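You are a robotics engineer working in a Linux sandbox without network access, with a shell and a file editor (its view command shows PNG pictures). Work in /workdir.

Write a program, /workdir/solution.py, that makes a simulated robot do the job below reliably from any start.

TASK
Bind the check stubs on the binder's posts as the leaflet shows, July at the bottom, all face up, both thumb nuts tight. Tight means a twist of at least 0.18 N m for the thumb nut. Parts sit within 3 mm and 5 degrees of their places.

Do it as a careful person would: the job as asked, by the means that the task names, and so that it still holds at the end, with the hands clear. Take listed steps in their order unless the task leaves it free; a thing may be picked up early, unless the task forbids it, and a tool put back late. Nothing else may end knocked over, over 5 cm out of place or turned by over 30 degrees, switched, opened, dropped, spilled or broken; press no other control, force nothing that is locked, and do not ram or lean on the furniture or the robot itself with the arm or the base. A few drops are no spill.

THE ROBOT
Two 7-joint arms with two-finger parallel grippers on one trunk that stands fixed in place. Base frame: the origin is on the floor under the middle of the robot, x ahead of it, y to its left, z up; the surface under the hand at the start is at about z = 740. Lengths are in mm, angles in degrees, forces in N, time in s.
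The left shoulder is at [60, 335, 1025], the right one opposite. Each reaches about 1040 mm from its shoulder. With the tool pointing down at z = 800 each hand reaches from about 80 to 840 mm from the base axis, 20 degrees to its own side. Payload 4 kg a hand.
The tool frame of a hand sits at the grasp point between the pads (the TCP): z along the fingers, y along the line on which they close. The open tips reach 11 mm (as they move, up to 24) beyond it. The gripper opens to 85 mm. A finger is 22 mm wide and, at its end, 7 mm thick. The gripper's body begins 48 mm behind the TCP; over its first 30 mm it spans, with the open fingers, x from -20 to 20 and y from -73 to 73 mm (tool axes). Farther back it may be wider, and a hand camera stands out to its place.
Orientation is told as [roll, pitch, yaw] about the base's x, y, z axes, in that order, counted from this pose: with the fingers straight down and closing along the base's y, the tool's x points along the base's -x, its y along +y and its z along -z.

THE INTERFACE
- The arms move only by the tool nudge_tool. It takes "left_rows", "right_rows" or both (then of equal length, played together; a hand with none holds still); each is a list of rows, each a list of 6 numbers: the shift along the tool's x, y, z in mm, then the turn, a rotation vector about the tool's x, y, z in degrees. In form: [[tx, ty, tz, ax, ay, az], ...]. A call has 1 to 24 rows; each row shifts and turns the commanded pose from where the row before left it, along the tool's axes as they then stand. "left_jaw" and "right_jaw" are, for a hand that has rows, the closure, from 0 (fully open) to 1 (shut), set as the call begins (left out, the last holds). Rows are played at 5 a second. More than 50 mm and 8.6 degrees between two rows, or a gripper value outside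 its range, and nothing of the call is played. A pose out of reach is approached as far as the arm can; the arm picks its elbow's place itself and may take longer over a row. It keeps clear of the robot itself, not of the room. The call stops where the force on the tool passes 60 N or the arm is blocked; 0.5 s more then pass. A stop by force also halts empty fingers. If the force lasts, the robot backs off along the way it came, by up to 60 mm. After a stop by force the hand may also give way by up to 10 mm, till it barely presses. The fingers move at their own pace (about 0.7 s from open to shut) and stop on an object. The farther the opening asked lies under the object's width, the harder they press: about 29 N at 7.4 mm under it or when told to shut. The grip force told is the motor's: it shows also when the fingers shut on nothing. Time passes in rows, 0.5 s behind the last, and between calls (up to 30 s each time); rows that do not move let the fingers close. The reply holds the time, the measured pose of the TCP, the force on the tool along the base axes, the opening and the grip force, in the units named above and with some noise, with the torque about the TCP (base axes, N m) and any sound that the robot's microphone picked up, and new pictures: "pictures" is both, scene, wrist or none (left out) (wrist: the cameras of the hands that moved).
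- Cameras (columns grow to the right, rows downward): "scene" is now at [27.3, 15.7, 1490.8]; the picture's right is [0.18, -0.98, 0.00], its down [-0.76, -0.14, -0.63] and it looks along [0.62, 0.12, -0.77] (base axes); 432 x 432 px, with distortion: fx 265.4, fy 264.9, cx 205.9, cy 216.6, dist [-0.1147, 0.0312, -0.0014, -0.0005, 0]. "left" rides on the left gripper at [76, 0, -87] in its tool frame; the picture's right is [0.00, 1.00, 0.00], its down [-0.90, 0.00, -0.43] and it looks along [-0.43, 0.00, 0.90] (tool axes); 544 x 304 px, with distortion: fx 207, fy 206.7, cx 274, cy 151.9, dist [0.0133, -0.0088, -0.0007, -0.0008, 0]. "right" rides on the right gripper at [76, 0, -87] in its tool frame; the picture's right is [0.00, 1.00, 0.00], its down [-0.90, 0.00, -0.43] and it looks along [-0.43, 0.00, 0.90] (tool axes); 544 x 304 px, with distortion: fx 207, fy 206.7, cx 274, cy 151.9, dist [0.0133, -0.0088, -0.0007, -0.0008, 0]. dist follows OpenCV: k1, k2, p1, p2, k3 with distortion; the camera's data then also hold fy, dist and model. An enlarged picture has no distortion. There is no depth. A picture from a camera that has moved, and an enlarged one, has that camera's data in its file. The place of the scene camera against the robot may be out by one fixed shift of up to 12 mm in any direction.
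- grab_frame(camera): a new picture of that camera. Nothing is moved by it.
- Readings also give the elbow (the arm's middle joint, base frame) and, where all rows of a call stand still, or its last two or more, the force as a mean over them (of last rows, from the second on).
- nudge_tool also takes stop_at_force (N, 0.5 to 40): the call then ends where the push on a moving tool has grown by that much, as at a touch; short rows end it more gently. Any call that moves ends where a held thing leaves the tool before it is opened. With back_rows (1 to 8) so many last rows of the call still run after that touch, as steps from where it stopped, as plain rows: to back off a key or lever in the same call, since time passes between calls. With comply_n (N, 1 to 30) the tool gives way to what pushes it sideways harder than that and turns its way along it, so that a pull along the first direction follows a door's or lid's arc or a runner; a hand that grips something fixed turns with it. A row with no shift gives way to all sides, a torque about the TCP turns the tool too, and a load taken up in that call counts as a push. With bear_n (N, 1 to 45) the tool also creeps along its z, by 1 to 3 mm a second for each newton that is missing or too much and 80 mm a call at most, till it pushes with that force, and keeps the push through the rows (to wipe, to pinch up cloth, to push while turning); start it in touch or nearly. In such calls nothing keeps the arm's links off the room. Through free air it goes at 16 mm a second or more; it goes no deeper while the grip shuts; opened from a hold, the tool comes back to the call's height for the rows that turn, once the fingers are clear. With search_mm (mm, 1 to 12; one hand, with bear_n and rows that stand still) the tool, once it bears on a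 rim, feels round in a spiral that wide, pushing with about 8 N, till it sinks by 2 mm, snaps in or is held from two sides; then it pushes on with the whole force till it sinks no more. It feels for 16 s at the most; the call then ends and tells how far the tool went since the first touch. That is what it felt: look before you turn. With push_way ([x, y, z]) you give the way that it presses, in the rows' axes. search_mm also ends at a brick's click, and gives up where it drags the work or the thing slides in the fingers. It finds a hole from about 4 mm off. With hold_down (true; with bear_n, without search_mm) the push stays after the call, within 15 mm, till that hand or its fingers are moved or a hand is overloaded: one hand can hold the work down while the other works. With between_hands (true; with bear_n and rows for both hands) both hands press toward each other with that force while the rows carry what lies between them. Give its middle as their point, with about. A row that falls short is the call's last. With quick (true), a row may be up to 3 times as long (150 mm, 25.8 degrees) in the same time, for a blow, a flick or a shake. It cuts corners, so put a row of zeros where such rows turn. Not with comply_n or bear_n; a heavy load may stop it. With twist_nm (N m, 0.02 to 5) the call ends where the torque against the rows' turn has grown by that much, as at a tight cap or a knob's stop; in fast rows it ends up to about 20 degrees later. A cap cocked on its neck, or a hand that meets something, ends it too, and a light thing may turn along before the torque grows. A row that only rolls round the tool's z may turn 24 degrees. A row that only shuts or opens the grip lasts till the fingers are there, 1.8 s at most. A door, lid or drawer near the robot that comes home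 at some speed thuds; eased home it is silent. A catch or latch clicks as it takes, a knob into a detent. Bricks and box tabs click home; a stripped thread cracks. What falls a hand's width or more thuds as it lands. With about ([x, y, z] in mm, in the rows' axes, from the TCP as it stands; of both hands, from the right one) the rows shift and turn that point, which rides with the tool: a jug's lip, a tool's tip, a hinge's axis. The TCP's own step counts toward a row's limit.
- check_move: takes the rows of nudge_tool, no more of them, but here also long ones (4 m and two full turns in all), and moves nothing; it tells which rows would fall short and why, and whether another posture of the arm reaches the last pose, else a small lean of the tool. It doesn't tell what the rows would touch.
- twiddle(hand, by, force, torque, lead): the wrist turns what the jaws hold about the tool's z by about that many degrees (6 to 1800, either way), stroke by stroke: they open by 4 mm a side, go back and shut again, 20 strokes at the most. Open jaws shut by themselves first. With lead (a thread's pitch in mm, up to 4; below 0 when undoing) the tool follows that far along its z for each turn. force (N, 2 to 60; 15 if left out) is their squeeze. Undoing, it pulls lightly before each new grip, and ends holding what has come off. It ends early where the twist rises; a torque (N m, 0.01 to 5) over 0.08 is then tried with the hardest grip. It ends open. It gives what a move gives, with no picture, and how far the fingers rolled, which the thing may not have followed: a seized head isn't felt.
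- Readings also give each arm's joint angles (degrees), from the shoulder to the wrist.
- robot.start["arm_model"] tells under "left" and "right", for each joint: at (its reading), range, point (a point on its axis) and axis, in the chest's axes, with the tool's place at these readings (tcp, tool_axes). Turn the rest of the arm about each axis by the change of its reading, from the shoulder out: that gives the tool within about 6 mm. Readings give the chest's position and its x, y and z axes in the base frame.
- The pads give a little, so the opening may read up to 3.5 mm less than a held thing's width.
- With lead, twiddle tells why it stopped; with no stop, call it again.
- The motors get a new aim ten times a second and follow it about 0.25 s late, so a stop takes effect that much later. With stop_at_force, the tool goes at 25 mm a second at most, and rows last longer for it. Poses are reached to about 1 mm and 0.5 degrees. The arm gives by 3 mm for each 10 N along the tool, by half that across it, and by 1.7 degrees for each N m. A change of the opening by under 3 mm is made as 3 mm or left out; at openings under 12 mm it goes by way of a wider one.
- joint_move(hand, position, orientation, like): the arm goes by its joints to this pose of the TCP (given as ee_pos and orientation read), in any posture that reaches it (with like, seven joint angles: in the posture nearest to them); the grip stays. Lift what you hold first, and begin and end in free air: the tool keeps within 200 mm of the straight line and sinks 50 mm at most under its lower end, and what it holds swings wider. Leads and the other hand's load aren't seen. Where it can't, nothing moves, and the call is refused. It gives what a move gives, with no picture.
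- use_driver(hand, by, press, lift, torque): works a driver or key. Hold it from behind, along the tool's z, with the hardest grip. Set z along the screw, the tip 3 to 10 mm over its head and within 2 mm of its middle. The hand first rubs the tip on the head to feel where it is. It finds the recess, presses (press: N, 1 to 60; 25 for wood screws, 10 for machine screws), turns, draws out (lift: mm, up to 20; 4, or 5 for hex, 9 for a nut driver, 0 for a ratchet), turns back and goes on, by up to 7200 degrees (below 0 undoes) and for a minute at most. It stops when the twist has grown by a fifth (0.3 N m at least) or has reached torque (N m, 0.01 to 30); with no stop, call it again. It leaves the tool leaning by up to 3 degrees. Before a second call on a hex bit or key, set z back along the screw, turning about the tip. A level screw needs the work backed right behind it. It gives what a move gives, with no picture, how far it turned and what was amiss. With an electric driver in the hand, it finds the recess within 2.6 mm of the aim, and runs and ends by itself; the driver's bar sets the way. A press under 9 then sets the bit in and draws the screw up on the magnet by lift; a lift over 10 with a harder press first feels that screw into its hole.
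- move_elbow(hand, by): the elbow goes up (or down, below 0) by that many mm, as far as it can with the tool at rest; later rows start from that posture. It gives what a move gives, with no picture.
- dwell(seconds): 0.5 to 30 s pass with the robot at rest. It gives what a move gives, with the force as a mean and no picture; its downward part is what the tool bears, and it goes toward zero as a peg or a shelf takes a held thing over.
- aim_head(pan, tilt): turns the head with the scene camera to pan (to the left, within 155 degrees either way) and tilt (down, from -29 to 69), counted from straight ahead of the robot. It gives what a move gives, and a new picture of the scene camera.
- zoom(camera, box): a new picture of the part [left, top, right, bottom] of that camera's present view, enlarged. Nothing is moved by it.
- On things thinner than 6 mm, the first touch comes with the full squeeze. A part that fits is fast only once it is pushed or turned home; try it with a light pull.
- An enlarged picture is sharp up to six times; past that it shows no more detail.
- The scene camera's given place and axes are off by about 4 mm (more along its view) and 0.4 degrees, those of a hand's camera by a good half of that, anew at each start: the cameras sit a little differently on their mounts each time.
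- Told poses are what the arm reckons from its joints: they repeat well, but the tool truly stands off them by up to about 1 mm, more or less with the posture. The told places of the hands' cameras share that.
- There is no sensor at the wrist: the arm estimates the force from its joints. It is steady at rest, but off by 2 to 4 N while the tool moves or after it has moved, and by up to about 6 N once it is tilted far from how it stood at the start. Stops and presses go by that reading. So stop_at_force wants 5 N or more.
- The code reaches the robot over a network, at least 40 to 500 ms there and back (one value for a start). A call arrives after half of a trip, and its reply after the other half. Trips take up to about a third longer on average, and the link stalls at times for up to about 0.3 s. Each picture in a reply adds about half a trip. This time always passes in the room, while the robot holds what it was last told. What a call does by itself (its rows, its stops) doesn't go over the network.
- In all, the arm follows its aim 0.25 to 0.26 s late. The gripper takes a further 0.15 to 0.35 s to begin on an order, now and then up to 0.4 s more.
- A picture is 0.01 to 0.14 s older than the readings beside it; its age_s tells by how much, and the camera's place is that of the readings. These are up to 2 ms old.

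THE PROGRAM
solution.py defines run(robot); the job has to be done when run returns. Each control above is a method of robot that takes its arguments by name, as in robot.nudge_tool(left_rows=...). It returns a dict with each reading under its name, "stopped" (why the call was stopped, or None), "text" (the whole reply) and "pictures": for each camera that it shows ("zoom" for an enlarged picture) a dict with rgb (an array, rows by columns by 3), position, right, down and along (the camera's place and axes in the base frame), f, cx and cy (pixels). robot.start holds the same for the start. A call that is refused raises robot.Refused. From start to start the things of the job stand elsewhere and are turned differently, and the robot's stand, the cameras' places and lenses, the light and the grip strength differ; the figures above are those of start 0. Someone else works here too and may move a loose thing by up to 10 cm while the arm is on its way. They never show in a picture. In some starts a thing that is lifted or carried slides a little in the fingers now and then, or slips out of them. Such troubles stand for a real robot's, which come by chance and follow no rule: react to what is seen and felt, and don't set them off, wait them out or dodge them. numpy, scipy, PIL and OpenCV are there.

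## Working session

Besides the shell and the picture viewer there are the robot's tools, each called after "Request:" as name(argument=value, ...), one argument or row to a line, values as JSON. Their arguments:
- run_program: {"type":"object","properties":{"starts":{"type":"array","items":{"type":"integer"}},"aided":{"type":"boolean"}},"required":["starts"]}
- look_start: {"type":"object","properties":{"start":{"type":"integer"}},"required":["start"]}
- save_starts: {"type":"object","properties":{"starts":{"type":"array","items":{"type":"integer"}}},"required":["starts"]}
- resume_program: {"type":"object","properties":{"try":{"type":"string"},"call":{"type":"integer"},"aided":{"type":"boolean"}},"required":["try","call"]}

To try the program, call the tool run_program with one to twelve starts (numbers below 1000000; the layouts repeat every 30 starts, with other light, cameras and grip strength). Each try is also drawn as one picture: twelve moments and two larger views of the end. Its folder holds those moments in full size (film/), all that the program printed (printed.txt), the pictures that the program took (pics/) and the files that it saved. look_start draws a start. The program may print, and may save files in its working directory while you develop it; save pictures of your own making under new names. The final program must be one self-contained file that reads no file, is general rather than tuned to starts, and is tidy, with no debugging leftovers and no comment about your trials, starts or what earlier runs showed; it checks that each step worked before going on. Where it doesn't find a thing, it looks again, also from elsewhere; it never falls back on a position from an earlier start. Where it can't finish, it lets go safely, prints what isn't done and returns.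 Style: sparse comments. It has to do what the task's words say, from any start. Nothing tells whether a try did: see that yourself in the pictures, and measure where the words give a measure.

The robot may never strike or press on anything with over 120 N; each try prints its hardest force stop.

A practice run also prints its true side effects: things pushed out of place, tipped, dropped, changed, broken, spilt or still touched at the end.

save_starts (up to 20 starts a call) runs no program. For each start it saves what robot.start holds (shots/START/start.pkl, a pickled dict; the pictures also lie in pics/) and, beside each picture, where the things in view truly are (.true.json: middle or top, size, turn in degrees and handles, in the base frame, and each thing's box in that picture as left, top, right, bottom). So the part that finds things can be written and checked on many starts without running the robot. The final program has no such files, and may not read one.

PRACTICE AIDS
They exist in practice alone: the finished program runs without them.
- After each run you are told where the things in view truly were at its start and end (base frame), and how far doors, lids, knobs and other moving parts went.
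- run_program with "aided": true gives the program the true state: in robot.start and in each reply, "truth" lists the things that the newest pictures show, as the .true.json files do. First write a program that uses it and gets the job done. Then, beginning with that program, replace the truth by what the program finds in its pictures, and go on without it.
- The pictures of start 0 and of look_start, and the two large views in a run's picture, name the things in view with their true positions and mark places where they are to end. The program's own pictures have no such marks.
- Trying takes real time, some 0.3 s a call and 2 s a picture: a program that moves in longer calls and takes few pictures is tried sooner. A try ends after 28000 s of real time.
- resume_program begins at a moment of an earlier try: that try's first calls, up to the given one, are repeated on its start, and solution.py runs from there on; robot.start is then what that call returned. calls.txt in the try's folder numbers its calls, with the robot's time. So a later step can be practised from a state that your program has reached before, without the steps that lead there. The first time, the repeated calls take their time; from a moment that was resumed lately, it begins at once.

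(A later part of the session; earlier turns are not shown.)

```bash
cd /workdir && cat src/50_job.py
```

```text
# ---------------------------------------------------------------- choosing a grip

CRUISE = POST_TOP + 50
HULL = np.concatenate([rectangle(half_x, half_y, 12)[:, 0] + (x, 0, z) for x, half_x, half_y, z in (
    (0, 11, 24, 24), (0, 11, 28, 0), (0, 16, 48, -25), (0, 20, 60, -50), (0, 20, 68, -75), (0, 40, 55, -100),
    (78, 22, 24, -80), (78, 28, 24, -110), (25, 70, 45, -135), (0, 60, 60, -170), (0, 65, 65, -230))])


class Trouble(Exception):
    """A step did not work."""


def flatten(pose, limit=3.0):
    return level(*pose[:3, 3], yaw_of(pose)) if tilt_of(pose) < limit else pose


def gape(part):
    return part.width + 11


def ring_clutter(view, ring, pose):
    """A measure of the edges that lie where a fingertip would come down beside the ring."""
    floor = level(*pose[:2, 3], pose[2, 3] - ring.thick / 2)
    image, seen = view.patch(floor, 36, 0.5)
    strength = np.linalg.norm(edge_field(image, seen, 1.5, 0.05), axis=2) + 0.3 * ~seen
    rims = np.concatenate([apply(shift(z=z), circle(ring.half[0] + 2))[:, 0]
                           for z in (-ring.thick / 2, ring.thick / 2)])
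    cv2.fillConvexPoly(strength, cv2.convexHull(np.int32(view.cast(floor, rims) / 0.5 + 72.5)), 0)
    print_ = grid(12, 6.5, 1) + (0, ring.half[0] + 8, 0)

    def clutter(tool):
        feet = apply(level(*tool[:2, 3] - pose[:2, 3], 0, yaw_of(tool)), np.r_[print_, -print_])
        return ndimage.map_coordinates(strength, feet[:, 1::-1].T / 0.5 + 72, order=1).mean()

    return clutter


# ---------------------------------------------------------------- the job

class Job:
    def __init__(self, robot):
        self.robot = robot
        readings = dict(robot.start)
        self.hands = [Hand(robot, readings, name) for name in ("left", "right")]
        self.sheets = make_sheets()
        self.washers, self.nuts = make_rings()
        self.done = []
        self.spots = {}
        self.stack = Stack()
        self.binder = self.leaflet = None
        self.scene_shift = np.eye(4)

    # Moving about

    def detour(self, pose):
        """A point in front of the leaflet, for a pose beside it."""
        back = apply(inv(self.leaflet), pose[:3, 3])[1] + 60
        return [shift(*self.leaflet[:3, 1] * -back) @ pose] if back > 20 and pose[2, 3] < 1050 else []

    def travel(self, hand, goal, opening=None):
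        for other in self.hands:
            if other is not hand and apart(other.aim, other.rest) > 5 and goal is not hand.rest:
                self.travel(other, other.rest)
        rise, over = hand.raised(hand.aim, CRUISE), hand.raised(goal, CRUISE)
        way = self.detour(rise) + self.detour(over) if apart(rise, over) > 60 else []
        stopped = hand.move(rise, *way, over, hand.leaned(goal), opening=opening)
        if stopped:
            raise Trouble(stopped)

    def park(self):
        for hand in self.hands:
            if apart(hand.aim, hand.rest) > 5:
                self.travel(hand, hand.rest)

    def nearest(self, pose):
        return min(self.hands, key=lambda hand: apart(hand.shoulder, pose))

    def clearance(self, tool):
        return leaflet_gap(self.leaflet, apply(tool, HULL)).min()

    # Looking over the table

    def overviews(self):
        """Views of the whole table: from the head, then from each hand."""
        self.park()
        whole = View(self.robot.aim_head(pan=0, tilt=52)["pictures"]["scene"])
        fix = inv(whole.told) @ self.scene_shift @ whole.told
        yield View(panorama(self.robot, "scene", whole, REGION, 900), fix)
        for hand in self.hands:
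            for yaw in (90, -90):
                hand.move(level(540, 250 * hand.side, 1050, yaw * hand.side) @ DOWN)
                yield View(panorama(self.robot, hand.name, hand.look(), REGION, 380), hand.fix)
                self.park()

    def survey(self, view):
        """Notes where the loose parts seem to be."""
        face = self.face()

        def is_free(pose):
            x, y = view.cast(face, apply(inv(face), pose[:3, 3]))
            return not behind_leaflet(view, self.leaflet, pose) and (abs(x) > 55 or abs(y) > 25)

        sheets = [sheet for sheet in self.sheets if sheet not in self.done]
        for sheet, pose in zip(sheets, find_sheets(view, sheets, is_free) if sheets else []):
            if pose is not None:
                sheet.place, self.spots[sheet] = pose, [pose]
        for rings in (self.washers, self.nuts):
            self.spots.update(dict.fromkeys(rings, find_rings(view, rings[0], is_free)))
        note(self, "survey", [len(v) for v in self.spots.values()], view=view)  # DBG

    def confirm_binder(self, sight):
        """Looks for the binder with sight(): where it last was, else wherever it seems to be now."""
        last = self.binder
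        if last is not None and sight():
            return
        for view in self.overviews():
            self.binder = find_binder(view, self.leaflet, self.stack)
            if self.binder is not None and sight():
                return
        self.binder = last
        raise Trouble("the binder is not to be seen")

    def guesses(self, part):
        """Places to look for a part: from the last survey, then from new ones."""
        views = self.overviews()
        while True:
            while self.spots.get(part):
                yield self.spots[part].pop(0)
            view = next(views, None)
            if view is None:
                return
            self.survey(view)

    # Measuring the binder

    def face(self):
        return self.binder @ self.stack.to_face()

    def overhead(self, hand, pose, height):
        """A tool pose over a sheet's pose, the way round that suits the wrist."""
        tools = [level(*pose[:2, 3], height, yaw_of(pose) + flip) @ DOWN for flip in (0, 180)]
        return min(tools, key=lambda tool: abs(hand.winding(tool) - 175))

    def sight_binder(self, hand):
        """Finds the binder by its top layer; the hand is empty."""
        face = self.face()
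        self.travel(hand, self.overhead(hand, face, max(CRUISE, self.stack.height + 95)))
        view = hand.look(corners(face, self.stack.top.half, 35))
        turns = np.arange(-20, 21, 2)
        pose, score = search(view, face, self.stack.outline(), 32, 1.0, np.r_[turns, turns + 180])
        pose, quality = fit([(view, self.stack.top.outline)], pose, FLAT, (2, 1, 0.6))
        note(self, "sight", pose, score, quality, view=view, show=[(pose, self.stack.top.outline)])  # DBG
        if quality > 0.5:
            self.binder = pose @ inv(self.stack.to_face())
        return quality > 0.5

    def sight_posts(self, hand, posts=POSTS, leeway=1.5):
        """Measures the tips of the posts; returns the sightings, or None."""
        sights = []
        for x in posts:
            tip = self.binder @ shift(x)
            view = hand.look(np.r_[corners(tip, (10, 10)), corners(tip @ shift(z=-12), (10, 10))])
            tip, quality = find_tip(view, tip, 7)
            note(self, "tip", tip, quality, view=view, show=[(tip, post_outline(view, tip))], quiet=quality > 0.6)  # DBG
            if quality < 0.45:
                return None
            sights.append((view, x, tip[:3, 3]))
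        if len(posts) == 1:
            self.binder = level(*sights[0][2], yaw_of(self.binder)) @ shift(-posts[0])
            return sights
        a, b = sights[0][2], sights[1][2]
        if abs(np.linalg.norm(b - a) - 2 * POST_X) > leeway:
            return None
        self.binder = level(*(a + b) / 2, np.degrees(np.arctan2(*(b - a)[1::-1])))
        return sights

    def calibrate(self, hand):
        """Finds how the hand's camera sits on its mount, from the posts seen from several sides."""
        self.confirm_binder(lambda: self.sight_binder(hand))
        sights = []
        for winding, lift in ((70, 35), (160, 70), (250, 35), (160, 35)):
            if hand.move(hand.leaned(hand.upright(*self.binder[:2, 3], POST_TOP + lift, winding) @ shift(-25))):
                return False
            sights += self.sight_posts(hand, leeway=6.0) or []

        def errors(guess):
            binder = level(*guess[6:8], POST_TOP, guess[8])
            misses = [(view.project(apply(binder, (x, 0, 0)), view.told @ twist(guess[:6])) - view.project(tip))
                      * view.grain(tip) / 0.1 for view, x, tip in sights]
            return np.concatenate(misses + [guess[:3] / 2, guess[3:6] / 0.25])

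        best = least_squares(errors, [0] * 6 + [*self.binder[:2, 3], yaw_of(self.binder)], loss="soft_l1")
        note(self, "calib", best.x, len(sights), np.abs(best.fun).max() / 10)  # DBG
        if len(sights) < 8 or np.abs(best.fun).max() > 7:
            return False
        hand.fix = twist(best.x[:6])
        self.binder = level(*best.x[6:8], POST_TOP, best.x[8])
        return True

    # Taking a part

    def grips(self, hand, part, pose):
        """Tool poses that take the part, each with what speaks against it."""
        found, back = [], shift(z=-tip_reach(part.width))
        if isinstance(part, Sheet):
            for flip in (0, 180):
                for aside in (0, -15, 15):
                    grip = level(aside, 0, -part.depth, flip) @ DOWN @ back
                    tool = hand.leaned(pose @ grip)
                    winding = max(abs(hand.winding(end) - 175) for end in (tool, self.binder @ grip))
                    found.append((winding / 160 + max(0, winding - 165) + abs(aside) / 20, tool))
        else:
            for winding in range(15, 341, 15):
                for pitch in (0, 6, -6, 10, -10, 14, -14, 18, -18, 22, -22, 27, -27, 33, -33):
                    for aside in (0, -4, 4):
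                        middle = aside + np.clip(pitch / 2.5, -5, 5)
                        rise = 11 * abs(np.sin(np.radians(pitch)))
                        tool = hand.upright(*pose[:3, 3], winding) @ shift(middle, 0, part.depth - rise) @ turn(y=pitch) @ back
                        if abs(middle) < 7 and hand.reaches(shift(z=8) @ tool):
                            found.append((abs(winding - 170) / 3000 + abs(aside) / 100 + abs(pitch) / 80, tool))
        return [(cost + max(0.0, 16 - self.clearance(tool)) / 25, tool) for cost, tool in found]

    def inspect(self, hand, part, guess):
        """Measures a part from two heights; returns its pose and the grips for it, or None."""
        sheet = isinstance(part, Sheet)
        grips = self.grips(hand, part, guess)
        if not grips:
            return None
        tool = min(grips, key=lambda pair: pair[0])[1]
        self.travel(hand, shift(z=110) @ tool @ shift(0 if sheet else -35), gape(part))
        far = hand.look(corners(guess, part.half, 35))
        turns = np.r_[-10:11:2, 170:191:2] if sheet else (0,)
        pose, score = max((search(far, shift(z=floor + part.thick - guess[2, 3]) @ guess, part.outline, 32, part.res, turns)
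                           for floor in TABLE + np.array([0, 6, 12, 23])), key=lambda pair: pair[1])
        pose, quality = fit([(far, part.outline)], pose, part.slack, (3, 2, 1, 0.6))
        colour = colour_at(far, pose, part.face)
        note(self, "far " + part.name, pose, score, quality, colour, colour_gap(colour, part.colour), view=far, show=[(pose, part.outline)])  # DBG
        gaps = {other: colour_gap(colour, other.colour) for other in self.sheets if other not in self.done}
        if quality < 0.5 or sheet and gaps[part] > min(0.5, min(gaps.values()) + 0.12):
            return None
        pose = flatten(pose, 3 if sheet else 90)
        clutter = (lambda tool: 0.0) if sheet else ring_clutter(far, part, pose)

        def ranked(place):
            return [tool for _, tool in sorted(self.grips(hand, part, place), key=lambda pair: pair[0] + clutter(pair[1]))]

        if hand.move(hand.leaned(shift(z=40) @ ranked(pose)[0])):
            return None
        near = hand.look(corners(pose, part.half, 12))
        again, score = search(near, pose, part.outline, 9, part.res / 2, (-2, 0, 2) if sheet else (0,))
        if not sheet:
            again[:3, 3] = crossing([(far, pose), (near, again)])
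        pose, quality = fit([(far, part.outline), (near, part.outline)], again, part.slack, (1.5, 1, 0.6, 0.4))
        note(self, "near", pose, score, quality, view=near, show=[(pose, part.outline)], truth=part)  # DBG
        if quality < 0.5 or not TABLE - 4 < pose[2, 3] - part.thick < POST_TOP + 5:
            return None
        pose = flatten(pose, 3 if sheet else 90)
        return pose, ranked(pose)

    def grasp(self, hand, part, tool):
        """Feels down beside the part and shuts the jaws on it."""
        longer = tip_reach(part.width) - tip_reach(gape(part))
        if hand.move(hand.leaned(shift(z=part.depth + 8) @ tool), speed=60):
            return False
        hand.move(shift(z=-longer - 1.5) @ tool, speed=12, stop_at_force=6)
        short = hand.pose[2, 3] + longer - tool[2, 3]
        note(self, "down", short, hand.read("force"), hand.readings["stopped"])  # DBG
        if short > max(3.0, part.depth - 2.5):
            return False
        hand.move(shift(z=max(0.0, short + 0.3)) @ tool, speed=25)
        hand.set_jaws(part.squeeze)
        note(self, "shut", hand.read("opening"), hand.read("gripper_force"), hand.read("force"))  # DBG
        return hand.holds(part)

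    def fetch(self, part):
        """Finds a part and lifts it; returns the hand and the part's pose in it."""
        for guess in self.guesses(part):
            hand = self.nearest(guess)
            found = self.inspect(hand, part, guess)
            if found is None:
                continue
            pose, tools = found
            self.spots[part].insert(0, pose)
            blocked = self.blocked.setdefault(part, [])
            tool = next((tool for tool in tools if all(abs(wrap(2 * (yaw_of(tool) - yaw_of(bad)))) > 50 or apart(tool, bad) > 10
                                                       for bad in blocked)), tools[0])
            if not self.grasp(hand, part, tool):
                blocked.append(tool)
                raise Trouble(f"no grip on the {part.name}")
            self.origin = hand.pose
            hold = inv(hand.pose) @ pose
            if hand.move(hand.leaned(shift(z=25) @ hand.aim), speed=60) or not hand.holds(part):
                blocked.append(tool)
                raise Trouble(f"the {part.name} slipped out")
            self.spots[part].pop(0)
            return hand, hold
        raise Trouble(f"the {part.name} is not to be seen")

    # Putting a part on the posts

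    def sight_held(self, hand, part, hold, reach):
        """Measures how the part sits in the jaws."""
        if not hand.holds(part):
            raise Trouble(f"the {part.name} slipped out")
        sheet = isinstance(part, Sheet)
        pose = hand.pose @ hold
        view = hand.look(corners(pose, part.half, reach + 2))
        pose, _ = search(view, pose, part.flanks, (reach, 3) if sheet else reach, part.res / 2)
        slack = (3, 3, 3, 0, 3, 2) if sheet else (3, 3, 3, 2, 2, 0)
        pose, quality = fit([(view, part.flanks)], pose, slack, (3, 1.5, 0.8, 0.5, 0.3, 0.3))
        note(self, "held", untwist(inv(hand.pose @ hold) @ pose), quality, view=view, show=[(pose, part.flanks)])  # DBG
        if quality < 0.45:
            raise Trouble(f"the {part.name} sits badly in the jaws")
        return inv(hand.pose) @ flatten(pose, 2.0 if sheet else 4.0)

    def seat(self, hand, part, hold, post):
        """The part's pose on the binder, with its underside level with the posts' tips."""
        if isinstance(part, Sheet):
            return shift(0, -HOLE_Y, part.thick)

        def cost(seat):
            tool = self.binder @ seat @ inv(hold)
            winding = hand.winding(tool)
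            return (tilt_of(inv(tool) @ hand.leaned(tool)) + abs(winding - hand.winding(hand.aim)) / 100
                    + max(0, abs(winding - 175) - 155))

        return min((level(post, 0, part.thick, spin) for spin in range(0, 360, 10)), key=cost)

    def deliver(self, hand, part, hold, post):
        """Threads the held part on its post or posts, lowers it and lets go."""
        sheet = isinstance(part, Sheet)
        seat = self.seat(hand, part, hold, post)

        def tool(lift):
            place = shift(z=lift) @ self.binder @ seat
            return hand.leaned(place @ inv(hold), place @ shift(z=-part.thick))

        def sight_posts():
            self.travel(hand, shift(*self.binder[:3, 1] * -45 * sheet) @ tool(32) @ shift(-35))
            return self.sight_posts(hand) if sheet else self.sight_posts(hand, (post,))

        for _ in range(3):
            self.confirm_binder(sight_posts)
            hold = self.sight_held(hand, part, hold, 9)
            hand.move(tool(15), tool(5), speed=80)
            hold = self.sight_held(hand, part, hold, 4)
            miss = np.abs(apply(hand.pose @ hold, part.holes[:, 0]) - apply(shift(z=5) @ self.binder @ seat, part.holes[:, 0])).max(0)
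            note(self, "miss", miss)  # DBG
            if miss[:2].max() > 1.0:
                hand.move(tool(3), speed=25)
            stopped = hand.move(tool(-5), speed=10, stop_at_force=7)
            entered = self.sight_held(hand, part, hold, 4)
            moved = np.abs(apply(entered, part.holes[:, 0]) - apply(hold, part.holes[:, 0])).max()
            depth = POST_TOP - (hand.pose @ entered)[2, 3] + part.thick
            note(self, "enter", moved, depth, untwist(inv(self.binder @ seat) @ hand.pose @ entered), hand.read("force"), stopped)  # DBG
            hold = entered
            if moved < 2.0 and depth > 2.5:
                break
            hand.move(tool(12), speed=50)
        else:
            raise Trouble(f"the {part.name} does not go on")
        if part in self.nuts:
            stopped = hand.move(tool(-11), speed=6, stop_at_force=6)
        else:
            stopped = hand.move(tool(self.stack.height - POST_TOP + 1 + max(0, part.depth - part.thick)), speed=25, stop_at_force=10)
            if (hand.pose @ hold)[2, 3] > self.stack.level_of(part) + 12 and hand.holds(part):
                note(self, "caught", (hand.pose @ hold)[2, 3] - self.stack.level_of(part), hand.read("force"), stopped)  # DBG
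                hand.play([STILL] * 2, bear_n=6, search_mm=2)
                note(self, "searched", hand.read("force"), text=True)  # DBG
                hand.aim = shift(z=-3) @ hand.pose
        note(self, "low", (hand.pose @ hold)[2, 3] - self.stack.level_of(part), hand.read("force"), hand.read("opening"), stopped)  # DBG
        hand.set_jaws(gape(part))

    def is_seated(self, hand, part, post):
        """Whether the part lies where it belongs."""
        sheet = isinstance(part, Sheet)
        if sheet:
            place = self.face() @ shift(z=part.thick)
            self.travel(hand, self.overhead(hand, place, CRUISE) @ shift(-15), gape(part))
        else:
            place = self.binder @ shift(post, 0, self.stack.level_of(part) - POST_TOP)
            self.travel(hand, hand.upright(*place[:2, 3], CRUISE, hand.winding(hand.aim)), gape(part))
        view = hand.look(corners(place, part.half, 12))
        slack = (2, 2, 2, 0, 0, 2) if sheet else (2, 2, 0, 0, 0, 0)
        pose, quality = fit([(view, part.border)], place, slack, (1.5, 1, 0.6, 0.5) if sheet else (3, 2, 1, 0.6))
        off = untwist(inv(place) @ pose)
        colour = colour_at(view, pose, part.face)
        note(self, "seated", off, quality, colour, colour_gap(colour, part.colour), colour_gap(colour, self.stack.top.colour), view=view, show=[(pose, part.border)])  # DBG
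        return (quality > 0.6 and np.abs(off).max() < 2.5
                and colour_gap(colour, part.colour) < colour_gap(colour, self.stack.top.colour) + 0.15)

    def press(self, hand, part, post):
        """Pushes a part that hangs on the posts down with the fingertips."""
        if isinstance(part, Sheet):
            opening, tool = 0.0, self.overhead(hand, self.binder @ shift(0, -5), POST_TOP)
        else:
            opening, tool = 10.0, hand.upright(*apply(self.binder, (post, 0, 0)), hand.winding(hand.aim))
        self.travel(hand, shift(z=45) @ tool, opening)
        depth = POST_TOP - self.stack.height - part.thick - tip_reach(opening) + 1
        hand.move(hand.leaned(shift(z=-depth) @ tool), speed=20, stop_at_force=10)
        note(self, "press", hand.pose[2, 3] - tip_reach(opening) - self.stack.height - part.thick, hand.read("force"))  # DBG
        hand.move(hand.raised(hand.aim, CRUISE))

    def let_go(self, part):
        """Lays a part that is still held back where it came from, and frees the jaws."""
        for hand in self.hands:
            if hand.holds(part) and hand.pose[2, 3] > self.origin[2, 3] + 5:
                try:
                    self.travel(hand, shift(z=20) @ self.origin)
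                    hand.move(shift(z=0.5) @ self.origin, speed=20, stop_at_force=8)
                except Trouble:
                    pass
            if apart(hand.aim, hand.rest) > 5:
                hand.set_jaws(gape(part))
                hand.move(hand.raised(hand.aim, CRUISE))

    def mount(self, part, post=None):
        self.blocked = {}
        for _ in range(7):
            try:
                hand, hold = self.fetch(part)
                self.deliver(hand, part, hold, post)
                if not self.is_seated(hand, part, post):
                    self.press(hand, part, post)
                    if not self.is_seated(hand, part, post):
                        raise Trouble(f"the {part.name} is not in place")
                break
            except Trouble as trouble:
                print(f"Trying again: {trouble}")
                note(self, "TROUBLE", truth=part, scene=True)  # DBG
                self.let_go(part)
                if self.is_seated(self.nearest(self.binder), part, post):
                    break
        else:
            raise Trouble(f"the {part.name} could not be put on")
        self.done.append(part)
        self.stack.add(part, post)

    # The thumb nuts

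    def stroke(self, hand, post, by, turned):
        """Turns a nut while pressing the binder on the table; returns the twist and whether the jaws slipped."""
        nut = self.nuts[0]
        winding = self.wound[post]
        while not 20 <= winding - by * hand.side <= 330:
            winding += 45 * hand.side
        centre = apply(self.binder, (post, 0, 0))[:2]
        tool = hand.upright(*centre, POST_TOP + 21.0 - min(turned / 360, 6.0), winding)
        if winding != self.wound[post]:
            hand.roll((self.wound[post] - winding) * hand.side, 23.5)
        for _ in range(4):
            if hand.move(tool):
                raise Trouble("the hand cannot get at the thumb nut")
            if apart(hand.pose, tool) < 0.9 and abs(hand.pose[2, 3] - tool[2, 3]) < 1.5:
                break
        hand.play([STILL] * 4, 0.0)
        if not hand.holds(nut):
            raise Trouble("no grip on the thumb nut")
        grip, before = hand.read("gripper_force"), hand.pose[2, 3]
        push = float(np.clip(0.38 * grip, 6, 13))
        stopped = hand.roll(by, 23.5 if by > 60 else 7, bear_n=push)
        held, sunk = hand.read("moment")[2], before - hand.pose[2, 3]
        a = (hand.read("force")[2], hand.read("opening"))  # DBG
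        hand.play([STILL] * 2, nut.width + 12)
        self.wound[post] = winding - by * hand.side
        hand.aim = hand.upright(*centre, hand.pose[2, 3] - push / 2, self.wound[post])
        note(self, "stroke", turned + by, held - hand.read("moment")[2], sunk, grip, a, stopped)  # DBG
        return held - hand.read("moment")[2], sunk > 1.2 + by / 100

    def sight_nut(self, hand, post):
        """Finds the binder anew and returns how high the nut's face is."""
        nut = self.nuts[0]
        self.confirm_binder(lambda: self.sight_binder(hand))
        place = self.binder @ shift(post, 0, 4)
        self.travel(hand, hand.upright(*place[:2, 3], CRUISE, 165) @ shift(-35), gape(nut))
        far = hand.look(corners(place, nut.half, 10))
        pose, _ = search(far, place, nut.outline, 6, 0.3)
        self.travel(hand, hand.upright(*place[:2, 3], CRUISE - 10, 165))
        near = hand.look(corners(place, nut.half, 10))
        again, _ = search(near, place, nut.outline, 8, 0.3)
        pose[:3, 3] = crossing([(far, pose), (near, again)])
        pose, quality = fit([(far, nut.outline), (near, nut.outline)], pose, (5, 5, 5, 0, 0, 0), (1.5, 1, 0.6, 0.4))
        note(self, "nut", untwist(inv(place) @ pose), pose[2, 3], quality, view=near, show=[(pose, nut.outline)])  # DBG
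        if quality < 0.5 or apart(pose, place) > 4:
            raise Trouble("the thumb nut is not on its post")
        self.binder = shift(*(pose[:2, 3] - place[:2, 3])) @ self.binder
        return pose[2, 3]

    def tighten(self, post):
        hand = self.nearest(self.binder @ shift(post))
        self.sight_nut(hand, post)
        self.wound.setdefault(post, 175 + 135 * hand.side)
        self.travel(hand, hand.upright(*apply(self.binder, (post, 0, 40)), self.wound[post]))
        turned, twist_, slips = self.turned.get(post, 0), 0.0, 0
        for _ in range(60):
            if slips or post in self.turned:
                by = 8
            elif twist_ > 0.09 or turned > 2100:
                by = 27
            elif twist_ > 0.04 or turned > 1700:
                by = 90
            else:
                by = 270
            twist_, slipped = self.stroke(hand, post, by, turned)
            turned += by
            slips += slipped
            if twist_ >= (0.22 if slips > 1 else 0.26):
                self.turned[post] = turned
                self.sight_nut(hand, post)
                return
        raise Trouble("the thumb nut does not get tight")

    def run(self):
        for hand in self.hands:
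            hand.home()
        view = next(self.overviews())
        self.leaflet, _ = find_leaflet(view)
        self.binder = seen = find_binder(view, self.leaflet, self.stack)
        for hand in self.hands:
            if not any(self.calibrate(hand) for _ in range(3)):
                raise Trouble("the posts are not to be seen")
        if seen is not None and apart(seen, self.binder) < 28:
            self.scene_shift = shift(*(self.binder[:2, 3] - seen[:2, 3]))
            self.leaflet = self.scene_shift @ self.leaflet
        self.survey(View(view.picture, inv(view.told) @ self.scene_shift @ view.told))
        note(self, "scene", self.scene_shift[:2, 3], truth=Base)  # DBG
        for sheet in self.sheets:
            self.mount(sheet)
        for rings in (self.washers, self.nuts):
            for ring, post in zip(rings, POSTS):
                self.mount(ring, post)
        self.wound, self.turned = {}, {}
        for post in POSTS + POSTS[:1]:
            self.tighten(post)
        self.park()


def run(robot):
    job = Job(robot)
    try:
        job.run()
    except (Trouble, robot.Refused) as trouble:
        print(f"Not done: {trouble}")
```

```bash
cd /workdir && cat src/10_geom.py src/15_dbg.py src/30_things.py src/35_survey.py src/40_hand.py
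```

```text
"""Binds check stubs, dividers, cover, washers and thumb nuts on a two-post binder."""
import cv2
import numpy as np
from scipy import ndimage
from scipy.optimize import least_squares, linear_sum_assignment
from scipy.spatial.transform import Rotation

TABLE = 740.0
POST_TOP = TABLE + 100.0
BASE_TOP = TABLE + 7.5
NUT_START = POST_TOP - 7.0
POST_X = 40.0
POSTS = (-POST_X, POST_X)
HOLE_Y = 16.0
MAROON = (140, 81, 92)
DOWN = np.diag([-1.0, 1.0, -1.0, 1.0])


# ---------------------------------------------------------------- poses (4 x 4, mm and degrees)

def shift(x=0.0, y=0.0, z=0.0):
    pose = np.eye(4)
    pose[:3, 3] = x, y, z
    return pose


def turn(x=0.0, y=0.0, z=0.0):
    pose = np.eye(4)
    pose[:3, :3] = Rotation.from_rotvec([x, y, z], degrees=True).as_matrix()
    return pose


def twist(step):
    return shift(*step[:3]) @ turn(*step[3:])


def untwist(pose):
    return np.r_[pose[:3, 3], Rotation.from_matrix(pose[:3, :3]).as_rotvec(degrees=True)]


def level(x, y, z, yaw=0.0):
    return shift(x, y, z) @ turn(z=yaw)


def apply(pose, points):
    return np.asarray(points, float) @ pose[:3, :3].T + pose[:3, 3]


def yaw_of(pose):
    return np.degrees(np.arctan2(-pose[0, 1], pose[1, 1]))


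def tilt_of(pose):
    return np.degrees(np.arccos(min(1.0, abs(pose[2, 2]))))


def lean_and_yaw(tool):
    """A tool's lean from straight down, as a rotation vector, and its yaw without that lean."""
    axis = np.cross((0, 0, -1), tool[:3, 2])
    lean = axis / max(np.linalg.norm(axis), 1e-9) * tilt_of(tool)
    return lean, yaw_of(turn(*-lean) @ tool)


def apart(a, b):
    return np.linalg.norm(a[:2, 3] - b[:2, 3])


def wrap(angle):
    return (angle + 180.0) % 360.0 - 180.0


inv = np.linalg.inv


def note(*a, **k):  # DBG
    import dbg  # DBG
    dbg.note(*a, **k)  # DBG
# ---------------------------------------------------------------- the things

def grid(half_x, half_y, step):
    x, y = np.meshgrid(np.arange(-half_x, half_x + 0.1, step), np.arange(-half_y, half_y + 0.1, step))
    return np.column_stack([x.ravel(), y.ravel(), 0 * x.ravel()])


def corners(pose, half, margin=0.0):
    x, y = np.add(half, margin)
    return apply(pose, [(-x, -y, 0), (x, -y, 0), (x, y, 0), (-x, y, 0)])


class Sheet:
    """A flat part. Its frame is the middle of its face, with the holes toward +y."""

    def __init__(self, name, colour, thick, half=(62.5, 27.0), tab=0):
        self.name, self.colour, self.thick, self.half = name, colour, thick, half
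        self.width = 2 * half[1]
        self.holes = np.concatenate([circle(3.75, (x, HOLE_Y, 0), 32) for x in (-POST_X, POST_X)])
        border = rectangle(*half)
        x, y, _ = border.mean(1).T
        self.border = border[(x < half[0] - 0.1) | (y * tab <= 0)]
        self.outline = np.concatenate([self.border, self.holes])
        self.flanks = np.concatenate([border[np.abs(y) > half[1] - 0.1], self.holes])
        self.face = grid(56, 22, 4)
        self.depth = min(8.0, thick + 2.5)
        self.squeeze = self.width - (8 if thick > 5 else 4)
        self.res = 1.0
        self.slack = (5, 5, 8, 5, 5, 5)
        self.place = None


class Base:
    """The binder's back, with the silver strip that bears the posts."""
    name, colour, half = "binder", MAROON, (68.5, 33.0)
    border = rectangle(*half)
    outline = np.concatenate([border, line((-67, 6, 0), (67, 6, 0), 2)])
    face = grid(60, 12, 4) - (0, 15, 0)


class Ring:
    """A washer or a nut. Its frame is the middle of its upper face."""

    def __init__(self, name, colour, thick, radius):
        self.name, self.colour, self.thick, self.half = name, colour, thick, (radius, radius)
        self.width = 2 * radius
        self.holes = circle(3.3, count=32)
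        self.border = circle(radius, count=48)
        self.outline = self.flanks = np.concatenate([self.border, self.holes])
        self.face = circle(0.65 * radius)[:, 0]
        self.depth = min(thick + 1.0, 12.5)
        self.squeeze = 0.0
        self.res = 0.35
        self.slack = (5, 5, 8, 3, 3, 0)


def make_sheets():
    return [Sheet("July stubs", (230, 160, 200), 11),
            Sheet("August stubs", (235, 224, 120), 11),
            Sheet("September stubs", (131, 207, 158), 11),
            Sheet("third quarter divider", (80, 88, 104), 2, tab=-1),
            Sheet("October stubs", (240, 176, 107), 11),
            Sheet("November stubs", (114, 183, 240), 11),
            Sheet("December stubs", (185, 151, 235), 11),
            Sheet("fourth quarter divider", (241, 245, 248), 2, tab=1),
            Sheet("cover", MAROON, 4, (63.5, 28.0))]


def make_rings():
    return ([Ring("washer", (150, 150, 160), 6, 10.5) for _ in range(2)],
            [Ring("thumb nut", (130, 90, 20), 14, 13.0) for _ in range(2)])


def post_outline(view, tip):
    """The flat tip of a post, its chamfer and the flanks of its thread, in the tip's frame."""
    eye = apply(inv(tip), view.eye)
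    slant = np.hypot(eye[0], eye[1]) / eye[2]
    arc = np.degrees(np.arcsin(min(1.0, 0.5 / max(slant, 0.01))))
    count = int(arc / 8) + 1
    pieces = [circle(2.0, count=40), circle(3.0, (0, 0, -2), count, 90, 90 + arc),
              circle(3.0, (0, 0, -2), count, 270 - arc, 270)]
    pieces += [line((0, side, -2), (0, side, -12), 0.3 / np.clip(slant, 0.05, 0.8)) for side in (-3, 3)]
    return apply(turn(z=np.degrees(np.arctan2(eye[1], eye[0]))), np.concatenate(pieces))


def find_tip(view, tip, reach):
    res = max(0.12, 0.8 * view.grain(tip[:3, 3]))
    tip, _ = search(view, tip, post_outline(view, tip), reach, res)
    return fit([(view, post_outline(view, tip))], tip, SLIDE, (0.4, 0.25, 0.2))


# ---------------------------------------------------------------- finding things on the table

AREA = level(590, 0, TABLE)
AREA_HALF = (380, 620)
LEAFLET = np.array([(-210, 0, 0), (210, 0, 0), (210, 134, 265), (-210, 134, 265)], float)
REGION = [(x, y, TABLE) for x in (190, 1000) for y in (-640, 0, 640)] + [(1000, 0, 1000)]


def find_leaflet(view):
    """The middle of the leaning board's foot, with +y toward its back."""
    outline = np.concatenate([line(a, b, 25) for a, b in zip(LEAFLET, np.roll(LEAFLET, -1, 0))])
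    small = cv2.resize(view.rgb, None, fx=0.25, fy=0.25, interpolation=cv2.INTER_AREA)
    field = edge_field(small, 1.0, floor=0.1)
    places = grid(230, 330, 7) + (750, 0, TABLE)
    best = (-1.0, None)
    for yaw in range(-120, -59, 2):
        ends = view.project(apply(turn(z=yaw), outline) + places[:, None, None])
        along = ends[:, :, 1] - ends[:, :, 0]
        angle = 2 * np.arctan2(along[..., 0], -along[..., 1])
        at = (ends.mean(2) / 4 - 0.375).astype(np.float32)
        value = cv2.remap(field, at[..., 0], at[..., 1], cv2.INTER_LINEAR)
        score = (value[..., 0] * np.cos(angle) + value[..., 1] * np.sin(angle)).mean(1)
        best = max(best, (score.max(), level(*places[score.argmax()], yaw)), key=lambda pair: pair[0])
    return best[1], best[0]


def behind_leaflet(view, leaflet, pose):
    board = view.project(apply(leaflet, LEAFLET)).astype(np.float32)
    return cv2.pointPolygonTest(board, view.project(pose[:3, 3]).tolist(), False) > 0


def leaflet_gap(leaflet, points):
    """At least how far points are from the leaflet's stand."""
    x, y, z = apply(inv(leaflet), points).T
    return np.max([np.abs(x) - 215, z - 272, 0.41 * z - 0.91 * y, 0.97 * (y - 200) + 0.25 * z], 0)


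class Stack:
    """What is on the binder so far."""

    def __init__(self):
        self.top, self.height, self.rings = Base, BASE_TOP, {}

    def level_of(self, part):
        """The height of a part's face once it is put on."""
        return part.thick + (NUT_START if part.name == "thumb nut" else self.height)

    def add(self, part, post):
        if post is None:
            self.top, self.height = part, self.level_of(part)
        else:
            self.rings[post] = part

    def outline(self):
        """The top layer with the posts or rings over it, in the frame of its face."""
        pieces = [self.top.outline]
        for x in POSTS:
            if x in self.rings:
                pieces.append(self.rings[x].border + (x, HOLE_Y, min(self.level_of(self.rings[x]), POST_TOP + 2) - self.height))
            else:
                pieces += [line((x + dx, HOLE_Y + dy, 5), (x + dx, HOLE_Y + dy, POST_TOP - self.height), 8)
                           for dx, dy in ((2.5, 0), (-2.5, 0), (0, 2.5), (0, -2.5))]
        return np.concatenate(pieces)

    def to_face(self):
        """From the binder's frame, midway between the posts' tips, to the top layer's."""
        return shift(0, -HOLE_Y, self.height - POST_TOP)


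def find_binder(view, leaflet, stack):
    """The binder's frame, or None."""
    top, best = stack.top, (None, 0.3)
    for pose, _ in candidates(view, shift(z=stack.height - TABLE) @ AREA, top.border, AREA_HALF, 2.5,
                              np.arange(0, 180, 4), 30, 30):
        for guess in (pose, pose @ turn(z=180)):
            gap = colour_gap(colour_at(view, guess, top.face), top.colour)
            if gap < 0.45 and not behind_leaflet(view, leaflet, guess):
                guess, score = search(view, guess, stack.outline(), 10, 1.25, np.arange(-6, 7, 1.5))
                best = max(best, (guess @ inv(stack.to_face()), score - 0.5 * gap), key=lambda pair: pair[1])
    note(None, "binder", *best, view=view)  # DBG
    return best[0]


def find_sheets(view, sheets, is_free):
    """For each sheet, the rectangle that suits its colour and its last place, if there is one."""
    found = []
    for pose, score in candidates(view, shift(z=18) @ AREA, sheets[0].border, AREA_HALF, 2.5,
                                  np.arange(0, 180, 4), 20, 60):
        if score > 0.25 and is_free(pose):
            pose = max(pose, pose @ turn(z=180), key=lambda way: search(view, way, sheets[0].holes, 4, 1.0)[1])
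            found.append((pose, score, colour_at(view, pose, sheets[0].face)))
    cost = np.ones((len(sheets), len(found) + len(sheets)))
    for i, sheet in enumerate(sheets):
        for j, (pose, score, colour) in enumerate(found):
            stayed = sheet.place is not None and apart(pose, sheet.place) < 20
            cost[i, j] = 2.0 * colour_gap(colour, sheet.colour) + 1.5 * max(0.0, 0.7 - score) - 0.4 * stayed
    return [found[j][0] if j < len(found) else None for j in linear_sum_assignment(cost)[1]]


def is_brass(colour):
    return colour[2] < 0.5 * colour[0] and colour[1] < colour[0]


def find_rings(view, ring, is_free):
    """Places that may hold such a ring, the likeliest first."""
    found = []
    for pose, score in candidates(view, shift(z=ring.thick + 2) @ AREA, ring.outline, AREA_HALF, 1.0, (0,), 8, 80):
        if score > 0.45 and is_free(pose) and is_brass(colour_at(view, pose, ring.face)) == is_brass(ring.colour):
            found.append(pose)
    return found[:3]


# ---------------------------------------------------------------- the hands

STILL = [0.0] * 6
FULL = 85.0
PARK_JOINTS = [-55, 9, -46, 93, 7, 80, 97]
ARM = 727.0
WRIST = (0, 0, -309.5)


def tip_reach(opening):
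    """How far the fingertips stand beyond the TCP."""
    return np.sqrt(57.15 ** 2 - (opening / 2 - 5.1) ** 2) - 32.5


class Hand:
    def __init__(self, robot, readings, name):
        self.robot, self.readings, self.name = robot, readings, name
        self.side = 1 if name == "left" else -1
        self.shoulder = shift(60, 335 * self.side, 1025)
        self.rest = level(380, 440 * self.side, 1080, 90 * self.side) @ DOWN
        self.lens = View(robot.start["pictures"][name])
        self.mount = inv(self.pose) @ self.lens.told
        self.fix = np.eye(4)
        self.aim = self.pose

    def read(self, key):
        return self.readings[f"{self.name}_{key}"]

    @property
    def pose(self):
        pose = shift(*self.read("ee_pos"))
        pose[:3, :3] = Rotation.from_euler("xyz", self.read("orientation"), degrees=True).as_matrix()
        return pose @ DOWN

    def call(self, control, **arguments):
        reply = getattr(self.robot, control)(**arguments)
        self.readings.update(reply)
        return reply

    def play(self, rows, opening=None, **options):
        """Plays rows; returns why they were stopped, if they were."""
        if opening is not None:
            options[f"{self.name}_jaw"] = float(np.clip(1 - opening / FULL, 0, 1))
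        for first in range(0, len(rows), 24):
            batch = [[float(v) for v in row] for row in rows[first:first + 24]]
            stopped = self.call("nudge_tool", **{f"{self.name}_rows": batch}, **options)["stopped"]
            for row in batch:
                self.aim = self.aim @ twist(row)
            miss = untwist(inv(self.aim) @ self.pose)
            if not stopped and (np.linalg.norm(miss[:3]) > 20 or np.linalg.norm(miss[3:]) > 6):
                stopped = "the arm fell short"
                note(self, "SHORT", self.aim, miss, text=True)  # DBG
            if stopped:
                self.aim = self.pose
                return stopped
        return None

    def azimuth(self, pose):
        dx, dy = pose[:2, 3] - self.shoulder[:2, 3]
        return np.degrees(np.arctan2(dy, dx)) * self.side

    def winding(self, pose):
        """The tool's yaw against the arm's plane; the wrist allows about 10 to 345."""
        return (self.side * yaw_of(pose) - self.azimuth(pose)) % 360

    def upright(self, x, y, z, winding):
        return level(x, y, z, self.side * (winding + self.azimuth(shift(x, y)))) @ DOWN

    def reaches(self, pose):
        return np.linalg.norm(apply(pose, WRIST) - self.shoulder[:3, 3]) <= ARM

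    def leaned(self, pose, pivot=None):
        """The pose, leant toward the shoulder as far as the arm's length asks."""
        pivot = shift(*(pose if pivot is None else pivot)[:3, 3]) @ turn(z=self.side * self.azimuth(pose))
        for angle in np.arange(0, 60, 0.5):
            leaning = pivot @ turn(y=-angle) @ inv(pivot) @ pose
            if self.reaches(leaning):
                break
        return leaning

    def path(self, start, goal, speed):
        (lean, yaw), (last_lean, last_yaw) = lean_and_yaw(start), lean_and_yaw(goal)
        spin = wrap(last_yaw - yaw)
        if abs(spin) > 25:
            wound = self.winding(goal) + self.azimuth(goal) - self.winding(start) - self.azimuth(start)
            spin += 360 * round((self.side * wound - spin) / 360)
        way = goal[:3, 3] - start[:3, 3]
        count = int(max(np.linalg.norm(way) / (speed / 5), np.hypot(spin, np.linalg.norm(last_lean - lean)) / 8)) + 1
        return [shift(*start[:3, 3] + way * share) @ turn(*lean + (last_lean - lean) * share) @ turn(z=yaw + spin * share) @ DOWN
                for share in np.arange(1, count + 1) / count]

    def rows(self, goals, speed):
        poses = [self.aim]
        for goal in goals:
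            poses += self.path(poses[-1], goal, speed)
        return [untwist(inv(a) @ b) for a, b in zip(poses, poses[1:])]

    def move(self, *goals, speed=200.0, opening=None, **options):
        stopped = self.play(self.rows(goals, speed) + [STILL] * 2, opening, **options)
        miss = untwist(inv(self.aim) @ self.pose)
        if np.abs(miss).max() > 3.5 or stopped and not options: note(self, "missed", goals[-1], self.winding(goals[-1]), miss, text=True)  # DBG
        self.aim = self.aim @ twist(miss * (1.0 if np.linalg.norm(miss[:3]) > 1.0 else 0.5))
        return stopped

    def roll(self, by, step, opening=None, **options):
        count = int(abs(by) / step) + 1
        return self.play([[0, 0, 0, 0, 0, by / count]] * count, opening, **options)

    def raised(self, pose, height):
        return self.leaned(shift(z=max(0.0, height - pose[2, 3])) @ pose)

    def set_jaws(self, opening):
        self.play([STILL] * 5, opening)

    def home(self):
        self.call("joint_move", hand=self.name, position=self.rest[:3, 3].tolist(),
                  orientation=[0, 0, 90 * self.side], like=PARK_JOINTS)
        self.aim = self.rest

    def holds(self, part):
        return self.read("gripper_force") > 3 and abs(self.read("opening") - part.width + 1) < 4

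    def look(self, points=None):
        """A picture, enlarged to the given points of the room."""
        if points is None:
            return View(self.robot.grab_frame(camera=self.name)["pictures"][self.name], self.fix)
        pixels = self.lens.project(points, self.pose @ self.mount @ self.fix)
        return View(enlarge(self.robot, self.name, pixels, self.lens.size), self.fix)
```

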